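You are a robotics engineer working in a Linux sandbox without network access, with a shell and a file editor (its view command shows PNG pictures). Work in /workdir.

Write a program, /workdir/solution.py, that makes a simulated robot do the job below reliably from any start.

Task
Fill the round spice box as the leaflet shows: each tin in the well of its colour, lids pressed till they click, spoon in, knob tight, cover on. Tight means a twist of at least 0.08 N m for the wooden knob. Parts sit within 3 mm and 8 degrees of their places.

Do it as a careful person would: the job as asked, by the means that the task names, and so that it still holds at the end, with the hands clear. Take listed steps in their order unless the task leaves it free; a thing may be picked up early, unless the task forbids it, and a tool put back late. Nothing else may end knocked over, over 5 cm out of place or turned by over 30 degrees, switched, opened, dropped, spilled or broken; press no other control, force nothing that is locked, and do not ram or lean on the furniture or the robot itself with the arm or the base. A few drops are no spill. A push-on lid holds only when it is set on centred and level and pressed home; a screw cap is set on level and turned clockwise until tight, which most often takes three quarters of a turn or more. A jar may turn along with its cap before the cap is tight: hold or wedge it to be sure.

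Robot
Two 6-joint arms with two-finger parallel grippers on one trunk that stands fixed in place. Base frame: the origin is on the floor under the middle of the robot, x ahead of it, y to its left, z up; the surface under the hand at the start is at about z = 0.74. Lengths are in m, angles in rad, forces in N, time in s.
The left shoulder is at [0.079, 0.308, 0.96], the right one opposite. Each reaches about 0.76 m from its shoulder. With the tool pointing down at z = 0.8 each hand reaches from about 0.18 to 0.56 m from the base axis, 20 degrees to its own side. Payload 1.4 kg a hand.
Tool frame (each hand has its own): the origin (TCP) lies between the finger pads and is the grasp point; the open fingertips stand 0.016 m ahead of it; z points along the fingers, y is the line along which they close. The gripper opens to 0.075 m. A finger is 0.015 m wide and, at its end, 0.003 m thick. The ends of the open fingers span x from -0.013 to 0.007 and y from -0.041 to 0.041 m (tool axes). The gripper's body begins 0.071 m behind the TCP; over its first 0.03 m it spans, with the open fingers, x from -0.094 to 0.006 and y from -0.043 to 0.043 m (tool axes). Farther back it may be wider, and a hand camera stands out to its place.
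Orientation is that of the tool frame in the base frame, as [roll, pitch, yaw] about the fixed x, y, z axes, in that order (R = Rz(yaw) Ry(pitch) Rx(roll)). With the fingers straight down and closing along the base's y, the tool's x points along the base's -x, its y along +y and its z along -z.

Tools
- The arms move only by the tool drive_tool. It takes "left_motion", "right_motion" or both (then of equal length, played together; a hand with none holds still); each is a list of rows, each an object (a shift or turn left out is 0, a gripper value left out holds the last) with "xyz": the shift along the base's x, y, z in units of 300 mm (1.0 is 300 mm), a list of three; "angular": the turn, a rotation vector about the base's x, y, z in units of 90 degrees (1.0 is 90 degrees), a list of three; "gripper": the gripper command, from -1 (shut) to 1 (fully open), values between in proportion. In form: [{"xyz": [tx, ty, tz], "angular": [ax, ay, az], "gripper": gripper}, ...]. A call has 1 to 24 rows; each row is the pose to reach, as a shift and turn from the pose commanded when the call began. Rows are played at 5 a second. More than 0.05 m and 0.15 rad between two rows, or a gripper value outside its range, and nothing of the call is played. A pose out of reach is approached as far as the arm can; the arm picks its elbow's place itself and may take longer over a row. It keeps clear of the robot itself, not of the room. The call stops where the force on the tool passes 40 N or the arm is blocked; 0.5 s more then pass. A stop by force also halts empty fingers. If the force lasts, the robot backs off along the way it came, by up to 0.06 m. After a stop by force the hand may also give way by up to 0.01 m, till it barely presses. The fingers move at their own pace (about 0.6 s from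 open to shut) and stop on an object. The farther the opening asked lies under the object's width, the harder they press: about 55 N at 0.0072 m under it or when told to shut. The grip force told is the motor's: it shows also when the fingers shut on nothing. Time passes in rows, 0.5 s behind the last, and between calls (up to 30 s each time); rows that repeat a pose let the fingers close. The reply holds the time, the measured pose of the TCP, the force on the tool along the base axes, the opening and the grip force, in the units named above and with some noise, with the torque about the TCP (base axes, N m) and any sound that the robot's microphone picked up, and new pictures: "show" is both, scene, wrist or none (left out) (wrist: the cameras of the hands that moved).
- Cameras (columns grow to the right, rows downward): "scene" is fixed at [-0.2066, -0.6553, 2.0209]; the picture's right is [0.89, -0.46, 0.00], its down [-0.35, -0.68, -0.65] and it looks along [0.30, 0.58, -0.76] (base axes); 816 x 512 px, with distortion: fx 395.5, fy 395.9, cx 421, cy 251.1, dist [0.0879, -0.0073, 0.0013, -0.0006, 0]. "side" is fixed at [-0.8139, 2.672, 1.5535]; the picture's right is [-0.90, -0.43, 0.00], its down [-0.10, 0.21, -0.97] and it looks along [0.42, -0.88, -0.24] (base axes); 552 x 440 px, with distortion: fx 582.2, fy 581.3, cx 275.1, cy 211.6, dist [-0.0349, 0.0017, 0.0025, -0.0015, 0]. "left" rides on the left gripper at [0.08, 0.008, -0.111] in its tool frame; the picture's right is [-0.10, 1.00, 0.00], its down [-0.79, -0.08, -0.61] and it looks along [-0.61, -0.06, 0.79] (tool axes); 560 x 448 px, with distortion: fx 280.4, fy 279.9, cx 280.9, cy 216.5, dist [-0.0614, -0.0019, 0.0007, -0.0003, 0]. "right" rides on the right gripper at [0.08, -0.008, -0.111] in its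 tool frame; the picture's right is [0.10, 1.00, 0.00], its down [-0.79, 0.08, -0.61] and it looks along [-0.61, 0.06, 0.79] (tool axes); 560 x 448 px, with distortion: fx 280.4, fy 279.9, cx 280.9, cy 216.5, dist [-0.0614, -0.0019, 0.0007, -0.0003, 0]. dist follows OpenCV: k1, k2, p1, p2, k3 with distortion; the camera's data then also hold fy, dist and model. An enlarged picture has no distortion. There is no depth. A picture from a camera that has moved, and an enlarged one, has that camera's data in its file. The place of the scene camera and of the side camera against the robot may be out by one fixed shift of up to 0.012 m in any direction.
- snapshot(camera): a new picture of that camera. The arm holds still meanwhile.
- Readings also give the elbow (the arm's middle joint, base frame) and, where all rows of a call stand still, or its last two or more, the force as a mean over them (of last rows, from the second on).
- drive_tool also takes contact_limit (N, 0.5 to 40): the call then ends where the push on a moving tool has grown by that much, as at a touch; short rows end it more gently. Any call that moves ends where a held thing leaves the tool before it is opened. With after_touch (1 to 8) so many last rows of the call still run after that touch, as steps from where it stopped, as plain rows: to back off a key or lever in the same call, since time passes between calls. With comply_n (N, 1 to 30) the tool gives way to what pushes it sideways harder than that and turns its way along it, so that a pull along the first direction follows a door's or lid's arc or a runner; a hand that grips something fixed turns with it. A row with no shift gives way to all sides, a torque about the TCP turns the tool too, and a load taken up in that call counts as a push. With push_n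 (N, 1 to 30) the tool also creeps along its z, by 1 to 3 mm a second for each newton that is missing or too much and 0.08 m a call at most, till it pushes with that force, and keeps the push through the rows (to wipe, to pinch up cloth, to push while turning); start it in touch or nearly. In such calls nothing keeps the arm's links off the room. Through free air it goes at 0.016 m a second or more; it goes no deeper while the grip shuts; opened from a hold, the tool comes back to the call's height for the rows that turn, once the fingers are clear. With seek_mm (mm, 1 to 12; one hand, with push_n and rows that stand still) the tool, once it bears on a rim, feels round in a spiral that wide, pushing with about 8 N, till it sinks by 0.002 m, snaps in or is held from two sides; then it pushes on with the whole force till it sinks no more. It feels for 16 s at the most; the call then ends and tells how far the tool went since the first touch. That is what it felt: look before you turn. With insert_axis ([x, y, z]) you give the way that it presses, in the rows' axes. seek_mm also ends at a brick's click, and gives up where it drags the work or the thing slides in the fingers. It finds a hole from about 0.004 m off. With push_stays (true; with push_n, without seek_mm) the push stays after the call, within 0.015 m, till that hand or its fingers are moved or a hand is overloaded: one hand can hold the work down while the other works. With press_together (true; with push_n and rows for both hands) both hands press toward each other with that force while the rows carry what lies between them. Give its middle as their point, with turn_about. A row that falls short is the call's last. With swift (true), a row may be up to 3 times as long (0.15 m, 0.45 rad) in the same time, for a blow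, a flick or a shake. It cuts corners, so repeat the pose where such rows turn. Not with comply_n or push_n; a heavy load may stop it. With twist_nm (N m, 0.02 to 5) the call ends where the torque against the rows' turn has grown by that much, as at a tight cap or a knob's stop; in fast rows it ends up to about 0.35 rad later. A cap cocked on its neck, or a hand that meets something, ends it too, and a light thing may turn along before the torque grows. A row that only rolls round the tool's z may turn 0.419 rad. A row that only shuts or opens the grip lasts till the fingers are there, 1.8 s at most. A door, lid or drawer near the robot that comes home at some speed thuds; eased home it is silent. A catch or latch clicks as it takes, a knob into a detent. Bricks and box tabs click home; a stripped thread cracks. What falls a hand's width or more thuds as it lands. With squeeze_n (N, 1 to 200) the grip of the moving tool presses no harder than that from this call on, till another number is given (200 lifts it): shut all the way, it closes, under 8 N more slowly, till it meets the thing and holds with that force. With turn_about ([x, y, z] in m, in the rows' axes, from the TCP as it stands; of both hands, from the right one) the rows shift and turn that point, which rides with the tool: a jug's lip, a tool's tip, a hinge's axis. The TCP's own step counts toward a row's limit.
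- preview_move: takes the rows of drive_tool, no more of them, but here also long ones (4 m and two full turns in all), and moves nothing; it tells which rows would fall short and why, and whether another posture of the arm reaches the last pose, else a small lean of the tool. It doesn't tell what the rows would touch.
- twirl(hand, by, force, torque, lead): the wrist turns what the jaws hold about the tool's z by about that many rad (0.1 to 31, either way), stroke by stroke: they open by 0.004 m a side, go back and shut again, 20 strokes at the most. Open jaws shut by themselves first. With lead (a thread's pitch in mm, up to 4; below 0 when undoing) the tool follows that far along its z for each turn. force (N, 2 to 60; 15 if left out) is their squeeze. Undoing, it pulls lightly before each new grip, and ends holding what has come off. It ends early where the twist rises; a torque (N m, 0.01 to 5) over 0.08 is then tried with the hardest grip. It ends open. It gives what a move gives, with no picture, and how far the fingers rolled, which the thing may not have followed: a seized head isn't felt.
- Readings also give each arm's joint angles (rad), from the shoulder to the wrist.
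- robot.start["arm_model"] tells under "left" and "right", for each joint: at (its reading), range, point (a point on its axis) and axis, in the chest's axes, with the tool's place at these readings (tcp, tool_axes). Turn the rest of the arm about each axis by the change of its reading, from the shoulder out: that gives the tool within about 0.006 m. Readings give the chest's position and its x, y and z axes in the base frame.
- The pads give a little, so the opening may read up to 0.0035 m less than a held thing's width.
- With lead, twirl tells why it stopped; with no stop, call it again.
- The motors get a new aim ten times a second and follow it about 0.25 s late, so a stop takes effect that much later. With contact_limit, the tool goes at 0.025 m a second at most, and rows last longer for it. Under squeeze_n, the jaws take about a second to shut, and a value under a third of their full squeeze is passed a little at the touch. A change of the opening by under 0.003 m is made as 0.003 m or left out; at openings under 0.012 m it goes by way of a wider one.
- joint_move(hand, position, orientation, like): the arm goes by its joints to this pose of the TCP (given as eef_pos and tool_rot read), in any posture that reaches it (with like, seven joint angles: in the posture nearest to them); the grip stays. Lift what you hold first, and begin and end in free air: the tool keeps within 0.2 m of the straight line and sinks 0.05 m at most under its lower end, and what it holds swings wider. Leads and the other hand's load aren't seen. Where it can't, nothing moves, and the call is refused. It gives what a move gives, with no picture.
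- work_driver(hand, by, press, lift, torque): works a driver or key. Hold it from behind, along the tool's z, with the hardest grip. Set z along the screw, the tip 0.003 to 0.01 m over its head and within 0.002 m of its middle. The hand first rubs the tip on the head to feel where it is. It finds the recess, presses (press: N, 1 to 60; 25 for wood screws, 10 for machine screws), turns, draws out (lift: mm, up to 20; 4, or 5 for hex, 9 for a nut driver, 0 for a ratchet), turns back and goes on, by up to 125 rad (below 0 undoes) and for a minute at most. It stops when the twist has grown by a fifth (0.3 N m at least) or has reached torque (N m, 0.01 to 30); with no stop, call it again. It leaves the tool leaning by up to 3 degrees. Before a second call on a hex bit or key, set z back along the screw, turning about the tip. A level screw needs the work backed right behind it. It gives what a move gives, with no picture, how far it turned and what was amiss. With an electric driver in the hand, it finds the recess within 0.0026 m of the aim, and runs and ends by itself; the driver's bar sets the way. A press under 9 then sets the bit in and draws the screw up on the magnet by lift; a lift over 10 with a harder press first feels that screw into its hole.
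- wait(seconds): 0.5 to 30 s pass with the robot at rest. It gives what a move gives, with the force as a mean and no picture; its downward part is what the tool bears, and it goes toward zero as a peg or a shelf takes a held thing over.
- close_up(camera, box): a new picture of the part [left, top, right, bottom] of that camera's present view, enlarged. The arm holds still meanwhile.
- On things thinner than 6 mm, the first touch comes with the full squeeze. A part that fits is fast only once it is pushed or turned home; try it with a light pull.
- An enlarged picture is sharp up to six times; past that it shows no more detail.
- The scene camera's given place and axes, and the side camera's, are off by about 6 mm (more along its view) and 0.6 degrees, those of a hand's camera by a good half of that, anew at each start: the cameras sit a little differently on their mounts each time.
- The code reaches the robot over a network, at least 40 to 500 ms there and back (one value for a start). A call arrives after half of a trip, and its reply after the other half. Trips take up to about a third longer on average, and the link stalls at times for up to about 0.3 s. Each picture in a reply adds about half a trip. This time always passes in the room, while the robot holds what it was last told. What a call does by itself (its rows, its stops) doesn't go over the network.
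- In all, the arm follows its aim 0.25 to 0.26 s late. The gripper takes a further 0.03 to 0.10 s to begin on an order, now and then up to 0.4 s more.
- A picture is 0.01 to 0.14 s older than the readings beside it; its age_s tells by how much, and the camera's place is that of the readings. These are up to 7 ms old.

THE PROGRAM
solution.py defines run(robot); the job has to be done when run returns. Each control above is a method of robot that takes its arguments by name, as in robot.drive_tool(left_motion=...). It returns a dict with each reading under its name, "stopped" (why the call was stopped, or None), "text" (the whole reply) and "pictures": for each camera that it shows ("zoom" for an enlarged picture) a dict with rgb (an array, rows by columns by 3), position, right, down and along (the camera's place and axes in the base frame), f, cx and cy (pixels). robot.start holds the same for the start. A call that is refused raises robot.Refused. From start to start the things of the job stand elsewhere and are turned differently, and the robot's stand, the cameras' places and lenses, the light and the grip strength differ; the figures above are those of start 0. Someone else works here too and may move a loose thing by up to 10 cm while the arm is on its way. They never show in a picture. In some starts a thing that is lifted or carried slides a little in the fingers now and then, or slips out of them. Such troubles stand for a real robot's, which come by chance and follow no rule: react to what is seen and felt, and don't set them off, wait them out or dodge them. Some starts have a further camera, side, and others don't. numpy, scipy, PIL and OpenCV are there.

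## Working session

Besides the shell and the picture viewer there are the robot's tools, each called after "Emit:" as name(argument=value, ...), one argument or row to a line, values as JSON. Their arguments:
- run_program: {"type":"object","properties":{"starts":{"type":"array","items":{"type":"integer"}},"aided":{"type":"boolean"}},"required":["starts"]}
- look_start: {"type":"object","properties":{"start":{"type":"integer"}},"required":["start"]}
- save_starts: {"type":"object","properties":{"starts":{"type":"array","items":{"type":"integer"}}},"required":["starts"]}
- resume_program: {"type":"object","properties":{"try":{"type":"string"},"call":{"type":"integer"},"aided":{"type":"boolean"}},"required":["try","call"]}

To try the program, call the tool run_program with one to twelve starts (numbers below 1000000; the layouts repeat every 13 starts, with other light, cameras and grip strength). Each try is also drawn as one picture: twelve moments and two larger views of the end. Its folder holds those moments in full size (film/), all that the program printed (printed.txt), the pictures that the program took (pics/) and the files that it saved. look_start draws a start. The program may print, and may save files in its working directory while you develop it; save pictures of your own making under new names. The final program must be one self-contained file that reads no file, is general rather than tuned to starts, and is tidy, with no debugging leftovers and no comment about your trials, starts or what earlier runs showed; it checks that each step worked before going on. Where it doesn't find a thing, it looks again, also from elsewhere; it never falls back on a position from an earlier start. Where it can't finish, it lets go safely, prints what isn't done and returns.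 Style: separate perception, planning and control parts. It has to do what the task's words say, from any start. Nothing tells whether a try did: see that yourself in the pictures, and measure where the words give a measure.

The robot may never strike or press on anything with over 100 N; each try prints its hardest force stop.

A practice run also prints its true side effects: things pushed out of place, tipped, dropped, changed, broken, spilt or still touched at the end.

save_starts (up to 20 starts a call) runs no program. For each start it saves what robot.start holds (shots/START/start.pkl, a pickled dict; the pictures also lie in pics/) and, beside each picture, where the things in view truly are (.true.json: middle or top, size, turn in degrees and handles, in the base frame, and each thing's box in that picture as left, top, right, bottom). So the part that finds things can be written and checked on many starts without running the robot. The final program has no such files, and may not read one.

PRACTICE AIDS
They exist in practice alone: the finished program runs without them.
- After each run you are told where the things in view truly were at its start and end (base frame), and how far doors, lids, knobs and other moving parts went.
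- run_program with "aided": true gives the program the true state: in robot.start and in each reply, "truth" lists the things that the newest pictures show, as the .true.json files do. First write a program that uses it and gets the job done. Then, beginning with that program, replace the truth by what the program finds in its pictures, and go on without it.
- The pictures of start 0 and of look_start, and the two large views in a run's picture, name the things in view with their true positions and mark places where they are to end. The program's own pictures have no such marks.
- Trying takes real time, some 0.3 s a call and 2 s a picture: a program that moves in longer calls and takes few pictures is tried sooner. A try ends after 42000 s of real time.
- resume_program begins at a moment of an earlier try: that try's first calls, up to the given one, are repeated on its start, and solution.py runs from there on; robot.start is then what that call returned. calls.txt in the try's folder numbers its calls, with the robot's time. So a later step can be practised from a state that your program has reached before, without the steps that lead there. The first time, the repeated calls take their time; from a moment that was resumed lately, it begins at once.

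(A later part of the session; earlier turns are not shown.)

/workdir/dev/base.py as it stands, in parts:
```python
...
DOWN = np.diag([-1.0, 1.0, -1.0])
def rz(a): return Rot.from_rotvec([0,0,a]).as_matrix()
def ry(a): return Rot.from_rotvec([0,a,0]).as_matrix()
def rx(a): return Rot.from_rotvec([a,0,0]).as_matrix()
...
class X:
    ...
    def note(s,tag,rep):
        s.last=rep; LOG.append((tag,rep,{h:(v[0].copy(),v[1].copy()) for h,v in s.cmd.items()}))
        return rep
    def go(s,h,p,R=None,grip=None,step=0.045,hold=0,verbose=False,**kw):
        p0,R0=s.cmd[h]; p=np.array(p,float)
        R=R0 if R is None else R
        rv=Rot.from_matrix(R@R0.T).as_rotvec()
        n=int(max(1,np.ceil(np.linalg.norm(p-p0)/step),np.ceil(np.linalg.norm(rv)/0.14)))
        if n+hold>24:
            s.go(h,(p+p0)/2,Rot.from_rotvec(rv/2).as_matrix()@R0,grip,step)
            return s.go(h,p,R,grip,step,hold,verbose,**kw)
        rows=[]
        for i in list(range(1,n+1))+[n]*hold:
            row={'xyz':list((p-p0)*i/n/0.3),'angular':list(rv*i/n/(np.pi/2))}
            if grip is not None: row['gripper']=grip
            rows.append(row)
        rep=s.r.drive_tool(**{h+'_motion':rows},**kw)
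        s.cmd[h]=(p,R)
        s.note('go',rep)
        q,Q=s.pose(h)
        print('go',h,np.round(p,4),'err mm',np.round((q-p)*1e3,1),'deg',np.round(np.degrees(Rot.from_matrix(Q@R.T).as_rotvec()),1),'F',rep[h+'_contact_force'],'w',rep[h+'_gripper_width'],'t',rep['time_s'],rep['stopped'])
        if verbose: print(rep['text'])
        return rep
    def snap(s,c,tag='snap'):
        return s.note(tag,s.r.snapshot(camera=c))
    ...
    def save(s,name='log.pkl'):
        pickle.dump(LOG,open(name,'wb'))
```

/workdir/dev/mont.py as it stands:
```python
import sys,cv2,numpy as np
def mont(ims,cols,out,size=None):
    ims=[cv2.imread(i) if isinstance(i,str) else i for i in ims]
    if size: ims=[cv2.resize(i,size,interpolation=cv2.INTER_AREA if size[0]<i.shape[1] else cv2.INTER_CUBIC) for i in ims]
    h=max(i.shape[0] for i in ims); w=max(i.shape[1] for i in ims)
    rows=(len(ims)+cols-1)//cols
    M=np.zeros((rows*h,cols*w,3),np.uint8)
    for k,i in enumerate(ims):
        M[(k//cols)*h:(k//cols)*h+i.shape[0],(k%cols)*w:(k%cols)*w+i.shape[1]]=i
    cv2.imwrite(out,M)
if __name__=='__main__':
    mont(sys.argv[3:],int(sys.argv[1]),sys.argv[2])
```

View /workdir/v/a.png

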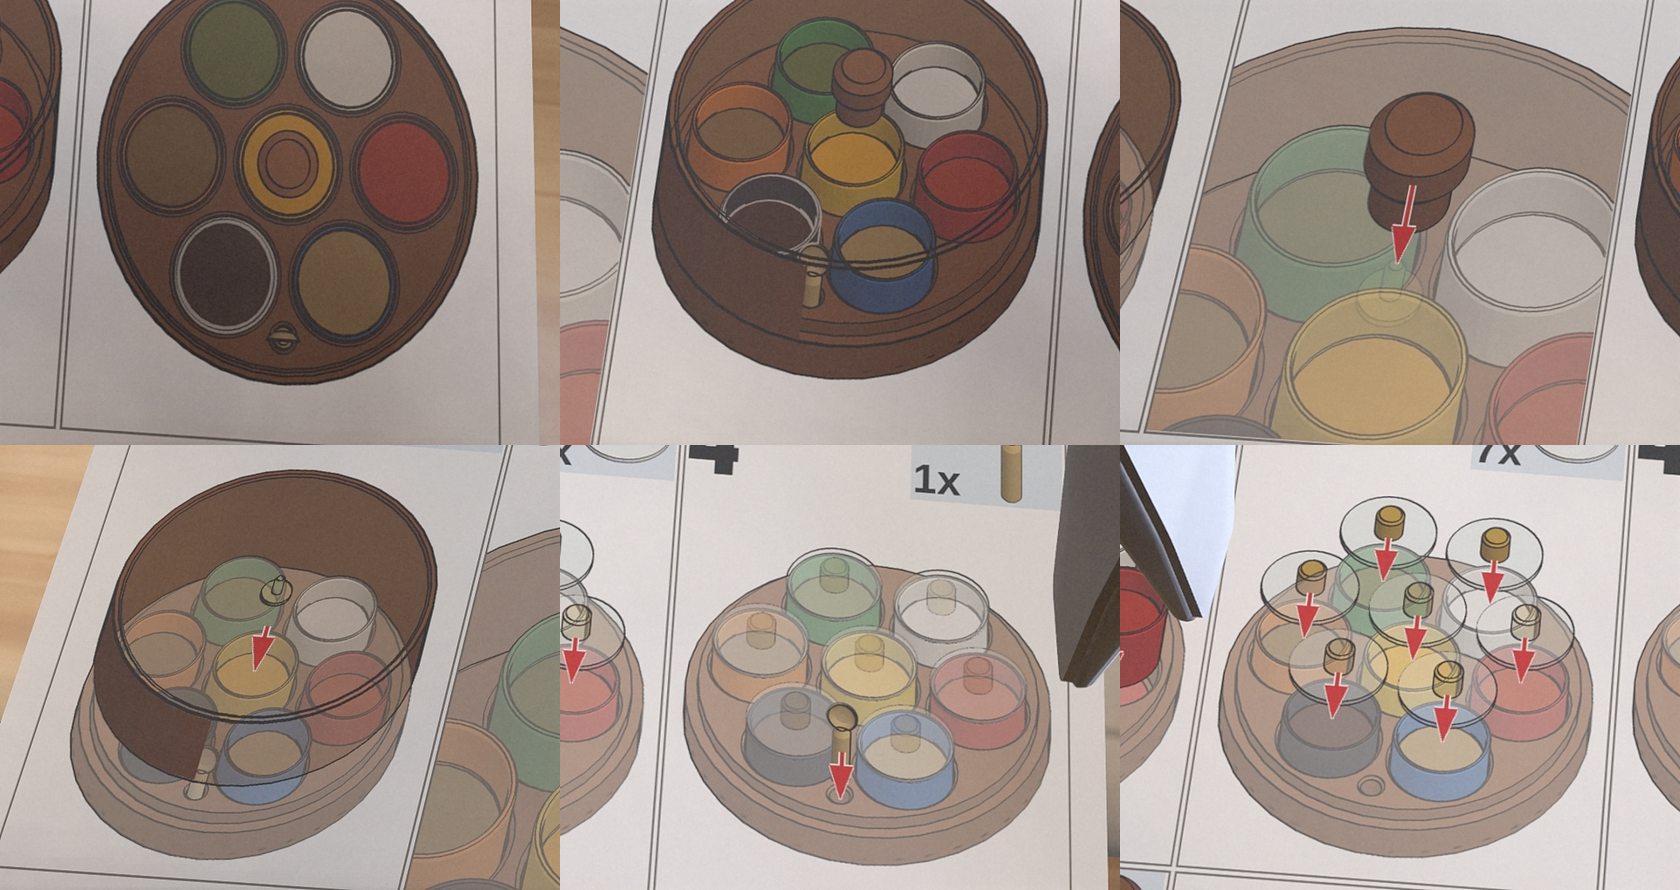

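View /workdir/v/b.png

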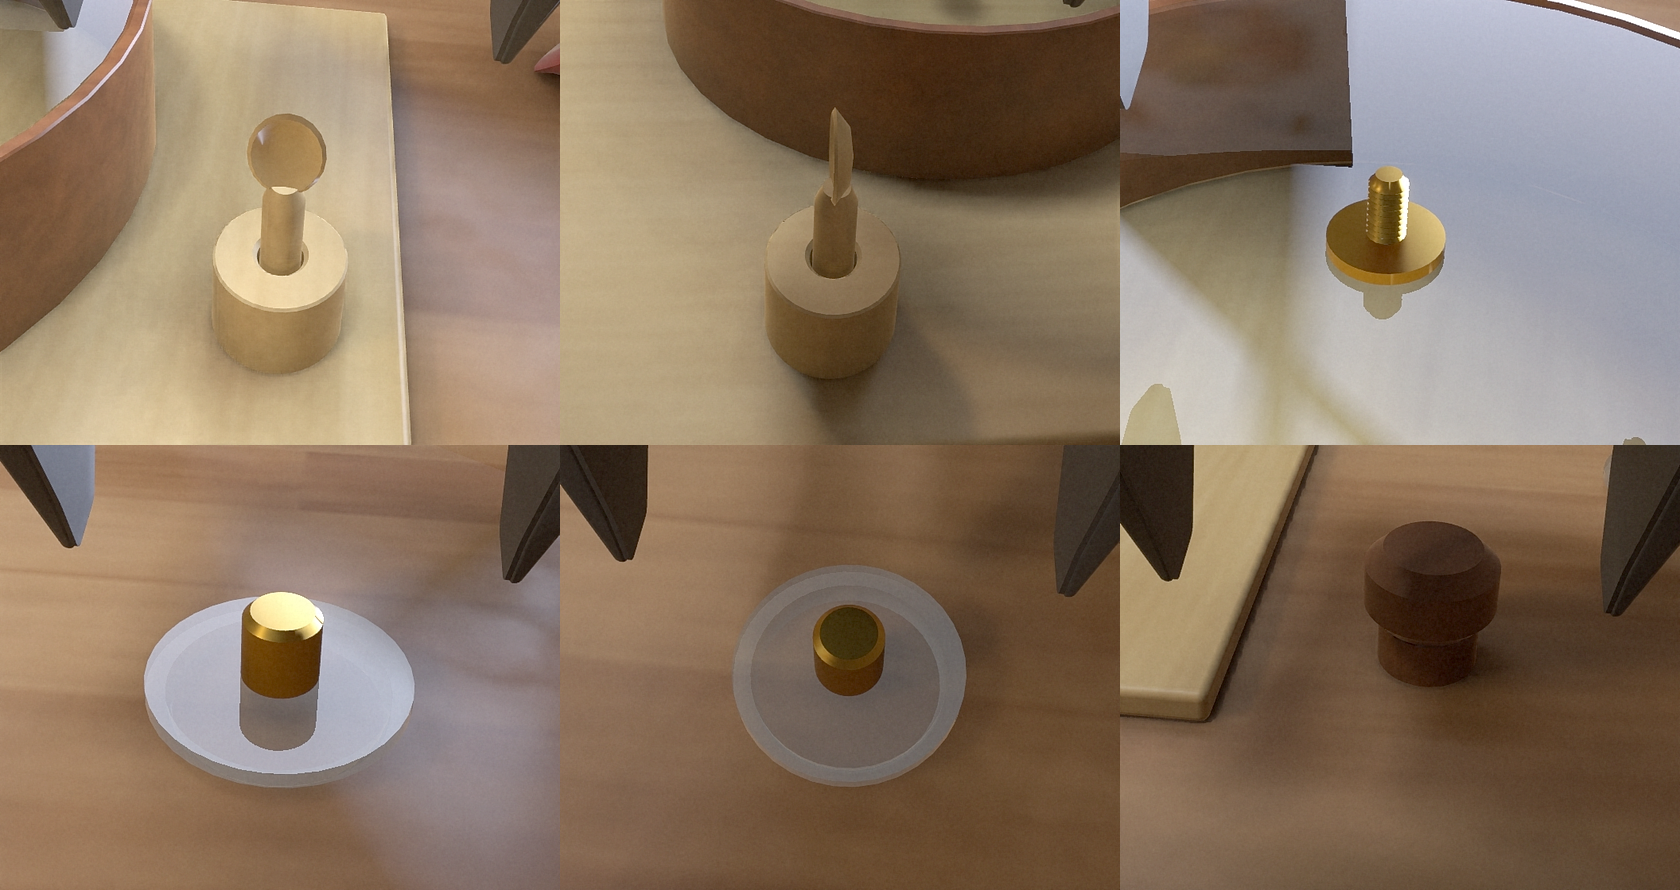

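View /workdir/v/c.png

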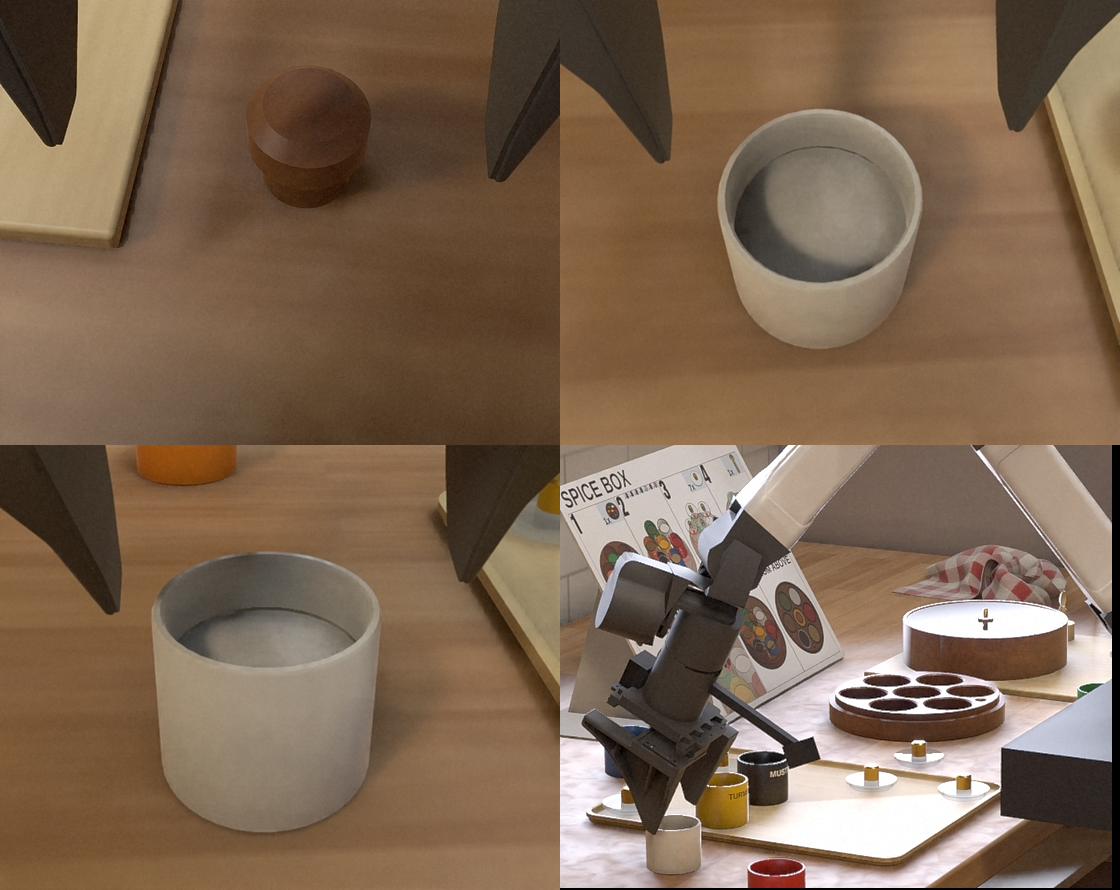

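```bash
cd /workdir; cat > dev/map.py <<'EOF'
import numpy as np,json,cv2,sys
sys.path.insert(0,'dev'); from mont import mont
COL=dict(turmeric=(0,200,230),chili=(30,30,200),salt=(200,200,200),mint=(60,160,40),cumin=(20,110,230),mustard=(30,30,30),coriander=(200,90,30))
ims=[]
for s in range(13):
    T=json.load(open(f'shots/{s}/pics/000_scene.true.json'))['things']
    S=290; im=np.full((250,420,3),255,np.uint8)
    P=lambda x,y:(int(220-y*S),int(250-x*S))
    for by in (0.3,-0.3):
        for r in (0.49,0.64): cv2.circle(im,P(0.06,by),int(r*S),(220,220,220),1)
        cv2.circle(im,P(0.06,by),4,(0,0,0),-1)
    for t in T:
        c=t['centre']; n=t['name'].split()[0]
        cv2.circle(im,P(*c[:2]),max(2,int(t['size'][0]/2*S)),COL.get(n,(0,0,0)),-1 if n in COL else 1)
    cv2.putText(im,str(s),(5,20),0,0.7,(0,0,0),2); cv2.rectangle(im,(0,0),(419,249),(0,0,0))
    ims.append(im)
    far=[(t['name'],t['centre']) for t in T if t['size'][0]<0.1 and not 0.2<min(np.hypot(t['centre'][0]-0.06,t['centre'][1]-y) for y in(.3,-.3))<0.6]
    print(s,far)
mont(ims,4,'v/a.png')
EOF
python3 dev/map.py; python3 dev/mont.py 2 v/b.png shots/{8,9,10,12}/pics/000_scene.png
```

```text
0 [('cumin tin', [0.636, 0.578, 0.761])]
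1 [('clear lid', [0.181, 0.298, 0.753])]
2 []
3 [('clear lid', [0.229, 0.284, 0.751])]
4 [('clear lid', [0.232, 0.323, 0.753])]
5 []
6 []
7 [('coriander tin', [0.731, 0.327, 0.761])]
8 [('salt tin', [0.625, 0.526, 0.761]), ('clear lid', [0.78, 0.316, 0.751]), ('clear lid', [0.698, 0.299, 0.751])]
9 [('chili tin', [0.654, 0.575, 0.761]), ('cumin tin', [0.736, 0.34, 0.761])]
10 [('salt tin', [0.683, 0.271, 0.761]), ('clear lid', [0.191, -0.218, 0.751])]
11 [('mint tin', [0.701, 0.247, 0.761]), ('clear lid', [0.232, 0.386, 0.753])]
12 [('clear lid', [0.239, 0.223, 0.755])]
```

View /workdir/v/a.png

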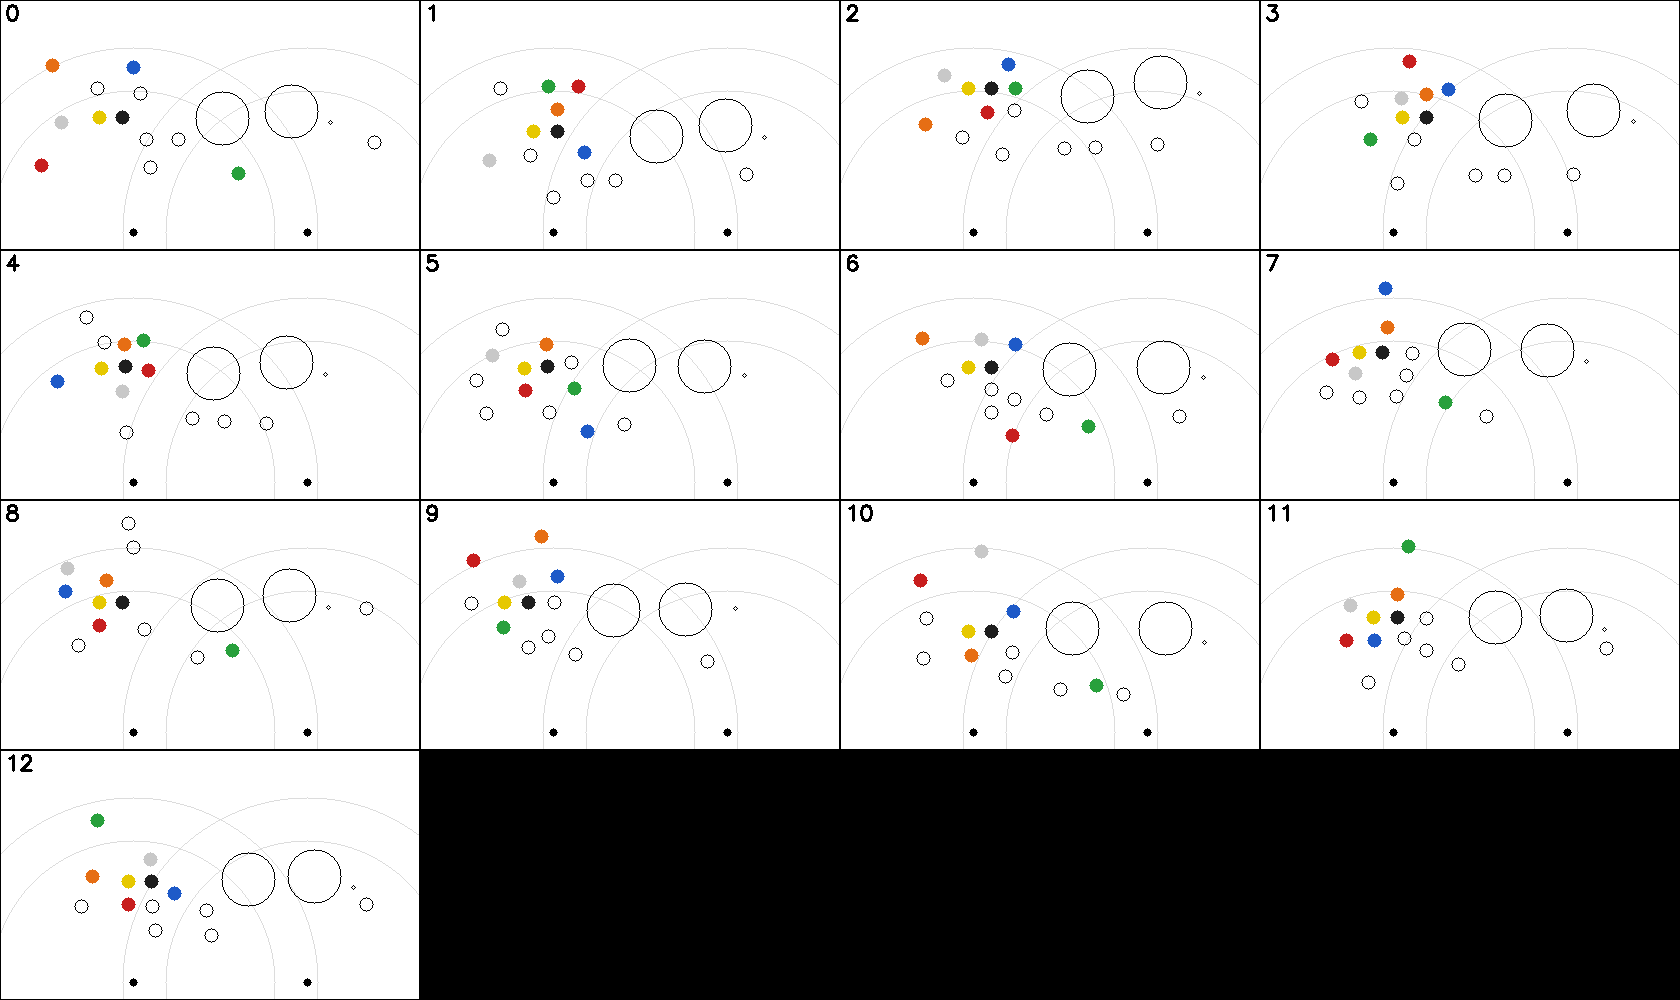

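View /workdir/v/b.png

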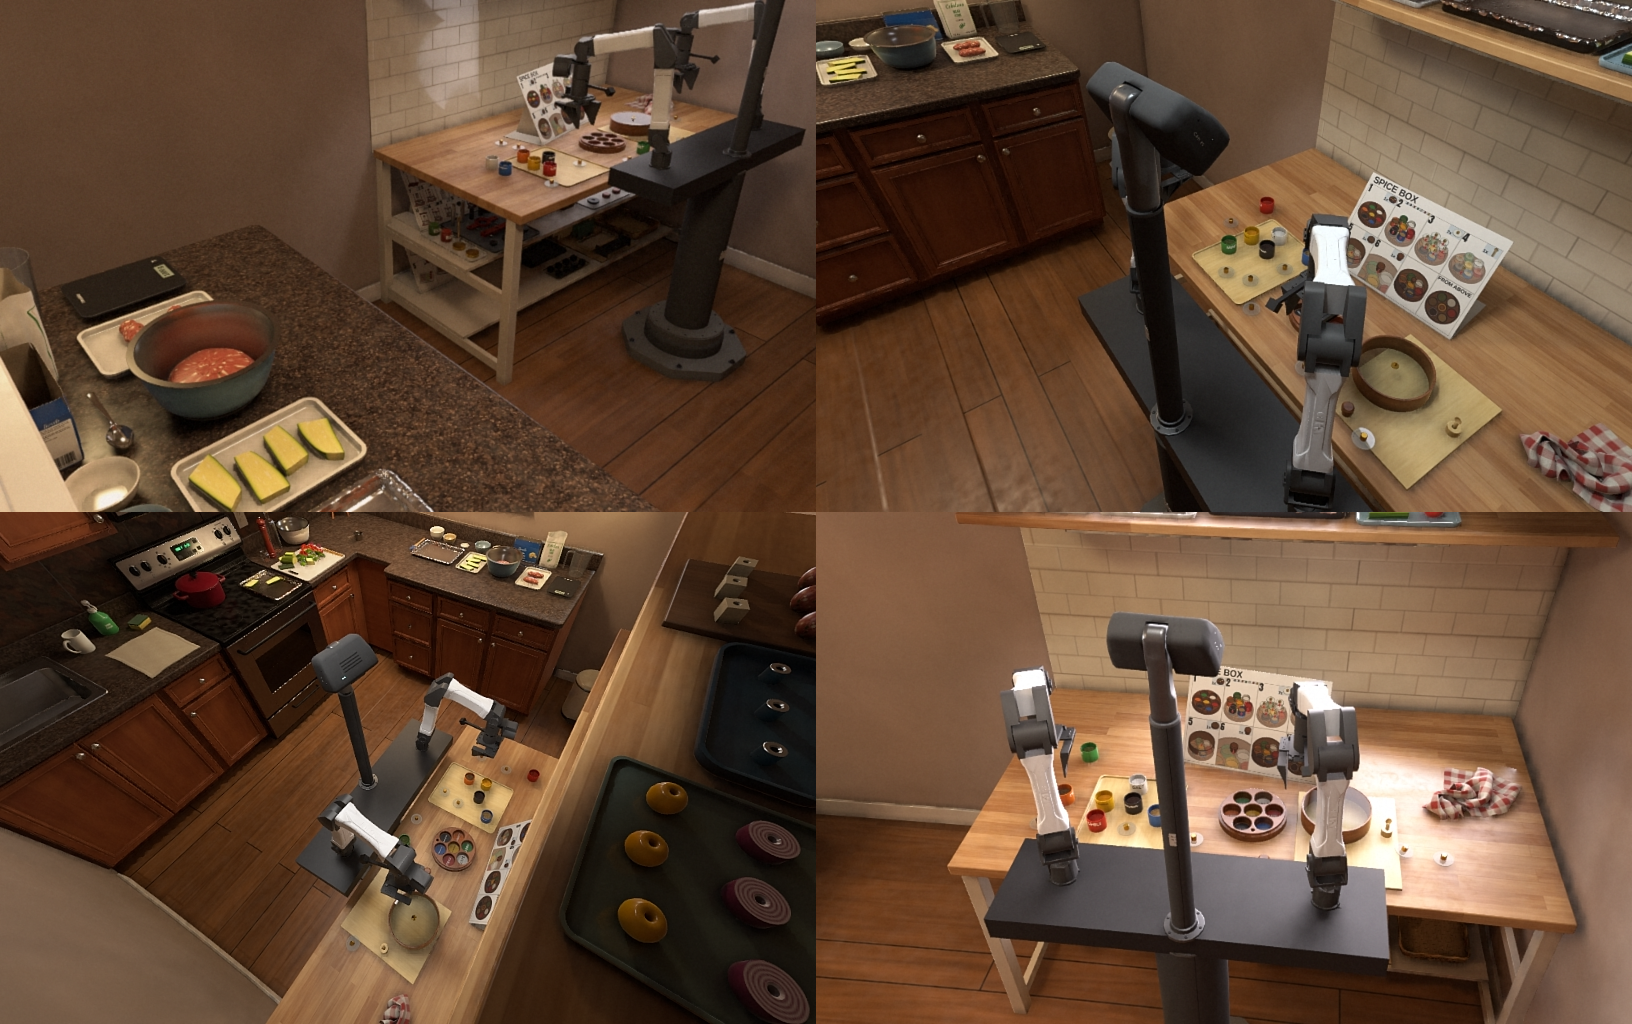

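```bash
cd /workdir; cat > dev/chain.py <<'EOF'
import numpy as np
from scipy.spatial.transform import Rotation as Rot
J=[0,1,3,4,5,6]
def rotm(axis,a):
    x,y,z=axis; K=np.array([[0,-z,y],[z,0,-x],[-y,x,0]])
    return np.eye(3)+np.sin(a)*K+(1-np.cos(a))*K@K
class Chain:
    def __init__(s,start,h):
        m=start['arm_model'][h]; o=np.array(start['chest position'])
        s.at=np.array(m['at'])[J]; s.lo,s.hi=np.array(m['range'])[J].T
        s.pts=np.array(m['point'])[J]+o; a=np.array(m['axis'])[J]; s.ax=a/np.linalg.norm(a,axis=1)[:,None]
        s.tcp=np.array(m['tcp'])+o; s.R=Rot.from_matrix(np.array(m['tool_axes']).T).as_matrix()
    def fk(s,q,jac=False):
        R=np.eye(3); t=np.zeros(3); A=[];P=[]
        for i in range(6):
            A.append(R@s.ax[i]); P.append(R@s.pts[i]+t)
            Ri=rotm(s.ax[i],q[i]-s.at[i]); t=t+R@(s.pts[i]-Ri@s.pts[i]); R=R@Ri
        p=R@s.tcp+t; Rt=R@s.R
        if not jac: return p,Rt
        A=np.array(A);P=np.array(P)
        return p,Rt,np.vstack([np.cross(A,p-P).T,A.T])
    def ik(s,p,R,q):
        q=np.array(q,float)
        for _ in range(60):
            p1,R1,Jm=s.fk(q,True)
            e=np.r_[p-p1,Rot.from_matrix(R@R1.T).as_rotvec()]
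            if np.abs(e).max()<1e-6: break
            d=np.linalg.solve(Jm.T@Jm+1e-6*np.eye(6),Jm.T@e); d*=min(1,0.3/np.abs(d).max())
            q=np.clip(q+d,s.lo,s.hi)
        return q,np.abs(e).max()
EOF
python3 - <<'EOF'
import sys,pickle; sys.path.insert(0,'dev')
from chain import *
st=pickle.load(open('shots/0/start.pkl','rb'))
L=pickle.load(open('runs/003_start0/log.pkl','rb'))
np.set_printoptions(precision=3,suppress=True,linewidth=200)
C={h:Chain(st,h) for h in('left','right')}
prev={h:np.array(st[h+'_joint angles'])[J] for h in C}
for tag,r,cmd in L:
    if tag!='go': continue
    for h in C:
        q=np.array(r[h+'_joint angles'])[J]
        if np.abs(q-prev[h]).max()<0.01: continue
        p,R=C[h].fk(q); Rr=Rot.from_euler('xyz',r[h+'_tool_rot']).as_matrix()
        qc,e=C[h].ik(*cmd[h],q)
        print(h[0],'fk err',np.round((p-r[h+'_eef_pos'])*1e3,1),np.round(np.degrees(Rot.from_matrix(R@Rr.T).magnitude()),2),'dq',np.round(q-prev[h],2),'c-q deg',np.round(np.degrees(qc-q),2))
        prev[h]=q
EOF
```

```text
r fk err [ 0.2 -0.3  0.4] 0.15 dq [ 0.32  0.42 -0.72 -0.03  0.15  0.28] c-q deg [-0.18  1.66 -2.07  1.27  1.21  0.94]
r fk err [-0.1  0.4 -0.6] 0.1 dq [ 0.01 -0.13  0.26 -0.46  0.18 -0.05] c-q deg [ 0.04 -1.39  0.97 -1.38  0.81 -0.89]
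r fk err [-0.4  0.1  0.3] 0.08 dq [-0.72  0.08  0.21  0.34 -0.32 -0.58] c-q deg [ 0.23  1.51 -1.83  1.33 -0.41 -1.66]
r fk err [ 0.1  0.3 -0.3] 0.03 dq [-0.02 -0.18  0.53 -0.77 -0.1  -0.03] c-q deg [-0.46 -1.44  0.94 -2.45 -0.89 -0.45]
r fk err [ 0.4 -0.2 -0. ] 0.05 dq [-0.09  0.27 -0.46  0.69 -0.39 -1.5 ] c-q deg [-0.18  1.3  -1.07  1.65 -0.39 -2.58]
r fk err [-0.4 -0.1  0.3] 0.09 dq [ 0.44  0.14 -0.44  0.21  0.47  1.78] c-q deg [ 0.26  1.76 -1.59  2.04  0.9   2.5 ]
r fk err [ 0.2 -0.5  0.5] 0.13 dq [ 0.02 -0.29  0.75 -0.83  0.07  0.04] c-q deg [ 0.42 -1.66  0.66 -4.15  0.84  0.66]
r fk err [-0.4 -0.7 -0. ] 0.08 dq [-0.86 -0.13  0.03  0.07 -0.35 -0.74] c-q deg [ 0.27  1.31 -0.88  1.76 -1.46 -1.8 ]
r fk err [ 0.1 -0.1  0.4] 0.14 dq [-0.    0.19  0.12 -0.23 -0.02 -0.03] c-q deg [ 0.33  0.95  0.23 -3.46 -0.43 -0.37]
r fk err [-0.2 -0.4  0.6] 0.11 dq [ 0.13  0.25 -0.52  0.57  0.28  0.04] c-q deg [ 0.31  1.43 -0.9   2.89  1.59  1.  ]
r fk err [-0.1 -0.2 -0.1] 0.07 dq [ 0.01 -0.5   0.68 -0.09  0.01  0.02] c-q deg [ 0.27 -0.56 -0.16 -0.74  0.79  0.56]
r fk err [-0.6  0.1 -0.2] 0.05 dq [-0.18 -0.2   0.39 -0.5  -0.26 -0.11] c-q deg [-0.38 -0.74  0.12 -2.37 -1.88 -1.  ]
r fk err [ 0.2 -0.4  0.3] 0.12 dq [ 0.18  0.2  -0.36  0.41  0.25  0.1 ] c-q deg [ 0.5   0.89 -0.82  2.43  1.42  1.08]
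r fk err [-0.  -0.1  0.3] 0.05 dq [ 0.19 -0.04 -0.5   0.55  0.01  0.18] c-q deg [ 0.12  0.48 -0.99  2.55  0.62  0.93]
l fk err [-0.1  0.   0.4] 0.09 dq [-0.13  0.83 -0.82 -0.04  0.   -0.13] c-q deg [-0.52  0.9  -0.83  1.68 -0.59 -1.27]
r fk err [ 0.1 -0.1  0.1] 0.06 dq [0.   0.   0.   0.03 0.   0.01] c-q deg [ 0.12  0.48 -0.99  0.6   0.62  0.35]
l fk err [-0.4 -0.3  0. ] 0.1 dq [-0.    0.03  0.15 -0.15 -0.   -0.01] c-q deg [-0.46  1.26  0.14 -1.43 -0.53 -0.86]
l fk err [-0.1  0.2 -0.5] 0.03 dq [-0.11 -0.33  0.71 -0.72 -0.27 -0.05] c-q deg [-0.22 -1.71  0.57 -3.01 -1.55 -0.64]
```

```bash
cd /workdir; cat dev/base.py dev/chain.py > solution.py; cat >> solution.py <<'EOF'
def run(robot):
    x=X(robot); h='right'; C=Chain(robot.start,h)
    x.go(h,[0.43,-0.02,0.96],DOWN)
    x.go(h,[0.43,-0.02,0.87],rz(0.6)@DOWN)
    q0,e=C.ik(*x.cmd[h],np.array(x.last[h+'_joint angles'])[J])
    for j,st in enumerate([0.25,0.5,0.5,0.75,0.75,0.75]):
        for k in [1,2,3,4,5,6,5,4,3,2,1,0,-1,-2,-3,-4,-3,-2,-1,0]:
            q=q0.copy(); q[j]+=np.radians(st*k)
            x.go(h,*C.fk(q))
            x.snap(h,'step%d'%j)
    for k in range(3):
        x.note('go',robot.wait(seconds=2)); x.snap(h,'wait')
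    rng=np.random.default_rng(0)
    for h in ('right','left'):
        C=Chain(robot.start,h); n=0
        if h=='left':
            x.go('right',[0.3,-0.3,0.97],DOWN); x.go('left',[0.38,0.05,0.97],rz(-0.6)@DOWN)
        while n<22:
            R=rz((0.6 if h=='right' else -0.6)+rng.uniform(-1,1))@ry(rng.uniform(-0.5,0.2))@rx(rng.uniform(-0.15,0.15))@DOWN
            d=R@np.array([-0.42,0,0.9]); cam=np.array([0.454,-0.008,0.77])-d*rng.uniform(0.2,0.3)
            p=cam-R@np.array([0.08,0,-0.111])
            q,e=C.ik(p,R,np.array(x.last[h+'_joint angles'])[J])
            if e>1e-4 or q[2]<0.5 or p[2]<0.85 or p[0]>0.52: continue
            x.go(h,p,R,hold=1); x.snap(h,'pose'); n+=1
    x.save()
EOF
sed -i "s/^        print('go',h/        if verbose: print('go',h/" solution.py
```

```text
(no output)
```

Emit:
run_program(
  starts=[0],
)

```text
start 0: the program crashed; ended at 161 s after 248 calls; force stops 0; side effects: none; picture: runs/004_start0/film.png
truly, at the start (base frame, m): round spice box middle [0.454, -0.008, 0.755], turned -90.0 degrees; turmeric tin middle [0.458, 0.417, 0.765], turned -90.0 degrees; chili tin middle [0.293, 0.616, 0.761], turned -34.0 degrees; salt tin middle [0.438, 0.545, 0.761], turned 90.0 degrees; mint tin middle [0.264, -0.064, 0.761], turned -48.0 degrees; cumin tin middle [0.636, 0.578, 0.761], turned 43.0 degrees; mustard tin middle [0.458, 0.335, 0.765], turned -90.0 degrees; coriander tin middle [0.63, 0.299, 0.761], turned 61.0 degrees; spice spoon middle [0.439, -0.38, 0.777], turned -90.0 degrees; glazed box cover middle [0.479, -0.245, 0.779], turned -90.0 degrees; clear lid middle [0.557, 0.422, 0.755], turned -6.0 degrees; clear lid middle [0.381, 0.143, 0.751], turned 83.0 degrees; clear lid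 middle [0.381, 0.252, 0.755], turned 54.0 degrees; clear lid middle [0.539, 0.273, 0.755], turned 6.0 degrees; clear lid middle [0.286, 0.241, 0.755], turned -2.0 degrees; clear lid middle [0.37, -0.532, 0.751], turned 69.0 degrees
truly, at the end (base frame, m): round spice box middle [0.454, -0.008, 0.755], turned -90.0 degrees; turmeric tin middle [0.458, 0.417, 0.765], turned -90.0 degrees; chili tin middle [0.293, 0.616, 0.761], turned -34.0 degrees; salt tin middle [0.438, 0.545, 0.761], turned 90.0 degrees; mint tin middle [0.264, -0.064, 0.761], turned -48.0 degrees; cumin tin middle [0.636, 0.578, 0.761], turned 43.0 degrees; mustard tin middle [0.458, 0.335, 0.765], turned -90.0 degrees; coriander tin middle [0.63, 0.299, 0.761], turned 61.0 degrees; spice spoon middle [0.439, -0.38, 0.777], turned -90.0 degrees; glazed box cover middle [0.479, -0.245, 0.779], turned -90.0 degrees; clear lid middle [0.557, 0.422, 0.755], turned -6.0 degrees; clear lid middle [0.381, 0.143, 0.751], turned 83.0 degrees; clear lid middle [0.381, 0.252, 0.755], turned 54.0 degrees; clear lid middle [0.539, 0.273, 0.755], turned 6.0 degrees; clear lid middle [0.286, 0.241, 0.755], turned -2.0 degrees; clear lid middle [0.37, -0.532, 0.751], turned 69.0 degrees
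Traceback (most recent call last):
  File "solution.py", line 95, in run
    q,e=C.ik(p,R,np.array(x.last[h+'_joint angles'])[J])
                          ~~~~~~^^^^^^^^^^^^^^^^^^^
KeyError: 'right_joint angles'
```

```bash
cd /workdir; sed -i "s/s.last=rep; LOG/s.last=rep if 'time_s' in rep else s.last; LOG/" solution.py dev/base.py; rm -rf runs/004_start0/pics
```

```text
(no output)
```

Emit:
run_program(
  starts=[0],
)

```text
start 0: the program ran to its end; ended at 273 s after 338 calls; force stops 0; side effects: none; picture: runs/005_start0/film.png
truly, at the start (base frame, m): round spice box middle [0.454, -0.008, 0.755], turned -90.0 degrees; turmeric tin middle [0.458, 0.417, 0.765], turned -90.0 degrees; chili tin middle [0.293, 0.616, 0.761], turned -34.0 degrees; salt tin middle [0.438, 0.545, 0.761], turned 90.0 degrees; mint tin middle [0.264, -0.064, 0.761], turned -48.0 degrees; cumin tin middle [0.636, 0.578, 0.761], turned 43.0 degrees; mustard tin middle [0.458, 0.335, 0.765], turned -90.0 degrees; coriander tin middle [0.63, 0.299, 0.761], turned 61.0 degrees; spice spoon middle [0.439, -0.38, 0.777], turned -90.0 degrees; glazed box cover middle [0.479, -0.245, 0.779], turned -90.0 degrees; clear lid middle [0.557, 0.422, 0.755], turned -6.0 degrees; clear lid middle [0.381, 0.143, 0.751], turned 83.0 degrees; clear lid middle [0.381, 0.252, 0.755], turned 54.0 degrees; clear lid middle [0.539, 0.273, 0.755], turned 6.0 degrees; clear lid middle [0.286, 0.241, 0.755], turned -2.0 degrees; clear lid middle [0.37, -0.532, 0.751], turned 69.0 degrees
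truly, at the end (base frame, m): round spice box middle [0.454, -0.008, 0.755], turned -90.0 degrees; turmeric tin middle [0.458, 0.417, 0.765], turned -90.0 degrees; chili tin middle [0.293, 0.616, 0.761], turned -34.0 degrees; salt tin middle [0.438, 0.545, 0.761], turned 90.0 degrees; mint tin middle [0.264, -0.064, 0.761], turned -48.0 degrees; cumin tin middle [0.636, 0.578, 0.761], turned 43.0 degrees; mustard tin middle [0.458, 0.335, 0.765], turned -90.0 degrees; coriander tin middle [0.63, 0.299, 0.761], turned 61.0 degrees; spice spoon middle [0.439, -0.38, 0.777], turned -90.0 degrees; glazed box cover middle [0.479, -0.245, 0.779], turned -90.0 degrees; clear lid middle [0.557, 0.422, 0.755], turned -6.0 degrees; clear lid middle [0.381, 0.143, 0.751], turned 83.0 degrees; clear lid middle [0.381, 0.252, 0.755], turned 54.0 degrees; clear lid middle [0.539, 0.273, 0.755], turned 6.0 degrees; clear lid middle [0.286, 0.241, 0.755], turned -2.0 degrees; clear lid middle [0.37, -0.532, 0.751], turned 69.0 degrees
```

```bash
cd /workdir; cat > dev/ev.py <<'EOF'
import numpy as np,cv2,json
from scipy.spatial.transform import Rotation as Rot
class View:
    def __init__(s,p):
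        s.rgb=p['rgb']; s.o=np.array(p['position'],float)
        s.R=Rot.from_matrix(np.array([p['right'],p['down'],p['along']]).T).as_matrix()
        s.f=np.array([p['f'],p.get('fy',p['f'])]); s.c=np.array([p['cx'],p['cy']]); s.k=np.array(p.get('dist',np.zeros(5)),float)
        s.img=cv2.GaussianBlur(np.sqrt(s.rgb.astype(np.float32)+4)*16,(0,0),0.7)
    def pc(s,X):
        x=X[...,0]/X[...,2]; y=X[...,1]/X[...,2]; r2=x*x+y*y; k=s.k
        g=1+r2*(k[0]+r2*(k[1]+r2*k[4]))
        return np.stack([x*g+2*k[2]*x*y+k[3]*(r2+2*x*x),y*g+k[2]*(r2+2*y*y)+2*k[3]*x*y],-1)*s.f+s.c
    def proj(s,P): return s.pc((np.asarray(P)-s.o)@s.R)
    def ray(s,u):
        K=np.array([[s.f[0],0,s.c[0]],[0,s.f[1],s.c[1]],[0,0,1]])
        n=cv2.undistortPoints(np.asarray(u,float).reshape(-1,1,2),K,s.k).reshape(-1,2)
        return np.c_[n,np.ones(len(n))]@s.R.T
    def hit(s,u,z):
        d=s.ray(u); return s.o+d*((z-s.o[2])/d[:,2])[:,None]
def load(path):
    p=json.load(open(path[:-4]+'.json')); p['rgb']=cv2.imread(path)[:,:,::-1].copy(); return View(p)
def circ(c,r,a0=0,a1=360,n=48):
    a=np.radians(a0+(a1-a0)*(np.arange(n)+0.5)/n)
    return np.array(c)+r*np.c_[np.cos(a),np.sin(a),0*a], np.c_[-np.sin(a),np.cos(a),0*a]
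def profiles(v,u,n,L):
    o=np.arange(-L-1,L+1.01,0.5); t=np.c_[-n[:,1],n[:,0]]; acc=0
    for k in(-2,-1,0,1,2):
        g=(u+k*t)[:,None]+o[None,:,None]*n[:,None]
        acc=acc+cv2.remap(v.img,g[...,0].astype(np.float32),g[...,1].astype(np.float32),cv2.INTER_LINEAR,borderMode=cv2.BORDER_REPLICATE)
    return o[2:-2],np.linalg.norm(acc[:,3:-1]-acc[:,1:-3],axis=2)/5
def fit(v,fn,x,sig,Ls=(12,8,5,3,2,2)):
    """fn(x)->(points,tangents) in camera coordinates"""
    x=np.array(x,float); x0=x.copy(); sig=np.array(sig,float)
    for L in Ls:
        P,T=fn(x); u=v.pc(P); t=v.pc(P+1e-4*T)-u; t/=np.linalg.norm(t,axis=1)[:,None]; n=np.c_[t[:,1],-t[:,0]]
        o,g=profiles(v,u,n,L)
        pk=np.zeros_like(g,bool); pk[:,1:-1]=(g[:,1:-1]>=g[:,:-2])&(g[:,1:-1]>g[:,2:])
        i=np.argmax(pk*np.minimum(g,15)*np.exp(-0.5*(o/L*1.3)**2),1).clip(1,len(o)-2); r=np.arange(len(u))
        a,b,c=g[r,i-1],g[r,i],g[r,i+1]; d=o[i]+0.25*(a-c)/np.minimum(a-2*b+c,-1e-6)
        H,W=v.rgb.shape[:2]
        w0=np.minimum(b/5,1)*pk[r,i]*(u[:,0]>3)&1 if 0 else np.minimum(b/5,1)*pk[r,i]*((u[:,0]>3)&(u[:,0]<W-4)&(u[:,1]>3)&(u[:,1]<H-4))
        Jm=np.array([((v.pc(fn(x+np.eye(len(x))[k]*1e-6)[0])-u)*n).sum(1)/1e-6 for k in range(len(x))]).T
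        dx=np.zeros(len(x))
        for sc in(L/2,L/3,L/4,L/5,L/6):
            w=w0/(1+((d-Jm@dx)/max(sc,0.3))**2)**2
            A=Jm.T@(Jm*w[:,None])/0.25+np.diag(1/sig**2); dx=np.linalg.solve(A,Jm.T@(w*d)/0.25-(x-x0)/sig**2)
        x=x+dx
    res=d-Jm@dx
    return x,dict(inl=np.mean((np.abs(res)<0.7)&(w0>0.3)),rms=np.sqrt((w*res**2).sum()/w.sum()),sd=np.sqrt(np.diag(np.linalg.inv(A))),u=u,res=res,w=w,n=n,A=A)
def draw(v,info,k=2):
    im=cv2.resize((255*(v.rgb[:,:,::-1]/255.)**0.75).astype('uint8'),None,fx=k,fy=k,interpolation=cv2.INTER_CUBIC)
    for u,w in zip(info['u'],info['w']): cv2.circle(im,tuple(int(round(16*((a+.5)*k-.5))) for a in u),16,(0,255,0) if w>0.3 else (255,0,255),-1,cv2.LINE_AA,4)
    return im
EOF
python3 - <<'EOF'
import sys; sys.path.insert(0,'dev')
from ev import *
from mont import mont
np.set_printoptions(precision=4,suppress=True,linewidth=200)
v=load('runs/002_start0/pics/010_zoom.png')
# hand-picked well centres
px=np.array([[1392-1120,625-448],[1540-1120,645-448],[1317-1120,738-448],[1444-1120,753-448],[1570-1120,767-448],[1378-1120,840-448],[1485-1120,850-448],[1479-1120,568-448]],float)
W=np.array([[0.058*np.cos(a),0.058*np.sin(a),0] for a in np.radians([210,150,270,0,90,330,30])]); W[3]=0
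K=np.array([[v.f[0],0,v.c[0]],[0,v.f[1],v.c[1]],[0,0,1]])
ok,rv,tv=cv2.solvePnP(W,px[:7],K,None,flags=cv2.SOLVEPNP_IPPE)
R0=Rot.from_rotvec(rv.ravel()).as_matrix(); t0=tv.ravel()
print('box axes in read frame',v.R@R0, v.o+v.R@t0)
def fn(x,full=True):
    R=Rot.from_rotvec(x[3:6]).as_matrix()@R0; p,rw,rt,zs,hx,hr,zb=x[6:13]
    cs=[circ([p*np.cos(a),p*np.sin(a),0],rw) for a in np.radians(30+60*np.arange(6))]+[circ([0,0,0],rw),circ([0,0,0],rt,0,360,120),circ([0,0,zs],0.095,100,260,80),circ([hx,0,0],hr,n=24)]
    return np.vstack([c[0] for c in cs])@R.T+x[:3],np.vstack([c[1] for c in cs])@R.T
x,i=fit(v,fn,np.r_[t0,0,0,0,0.058,0.0265,0.089,-0.008,-0.076,0.006,0],[.01]*3+[.1]*3+[.003]*7,(14,10,8,5,3,2,2))
print(x,i['inl'],i['rms'],i['sd'])
cv2.imwrite('v/a.png',draw(v,i))
EOF
```

```text
box axes in read frame [[ 0.9997 -0.002  -0.0262]
 [ 0.0011  0.9994 -0.0356]
 [ 0.0262  0.0356  0.999 ]] [ 0.4483 -0.0033  0.7713]
[ 0.0199 -0.0562  0.2388  0.0117 -0.0093 -0.002   0.0577  0.0259  0.0885 -0.0073 -0.0753  0.0059  0.    ] 0.55 0.20982085907759523 [0.     0.0001 0.0001 0.002  0.0014 0.0008 0.0001 0.     0.0001 0.0003 0.0001 0.0001 0.003 ]
```

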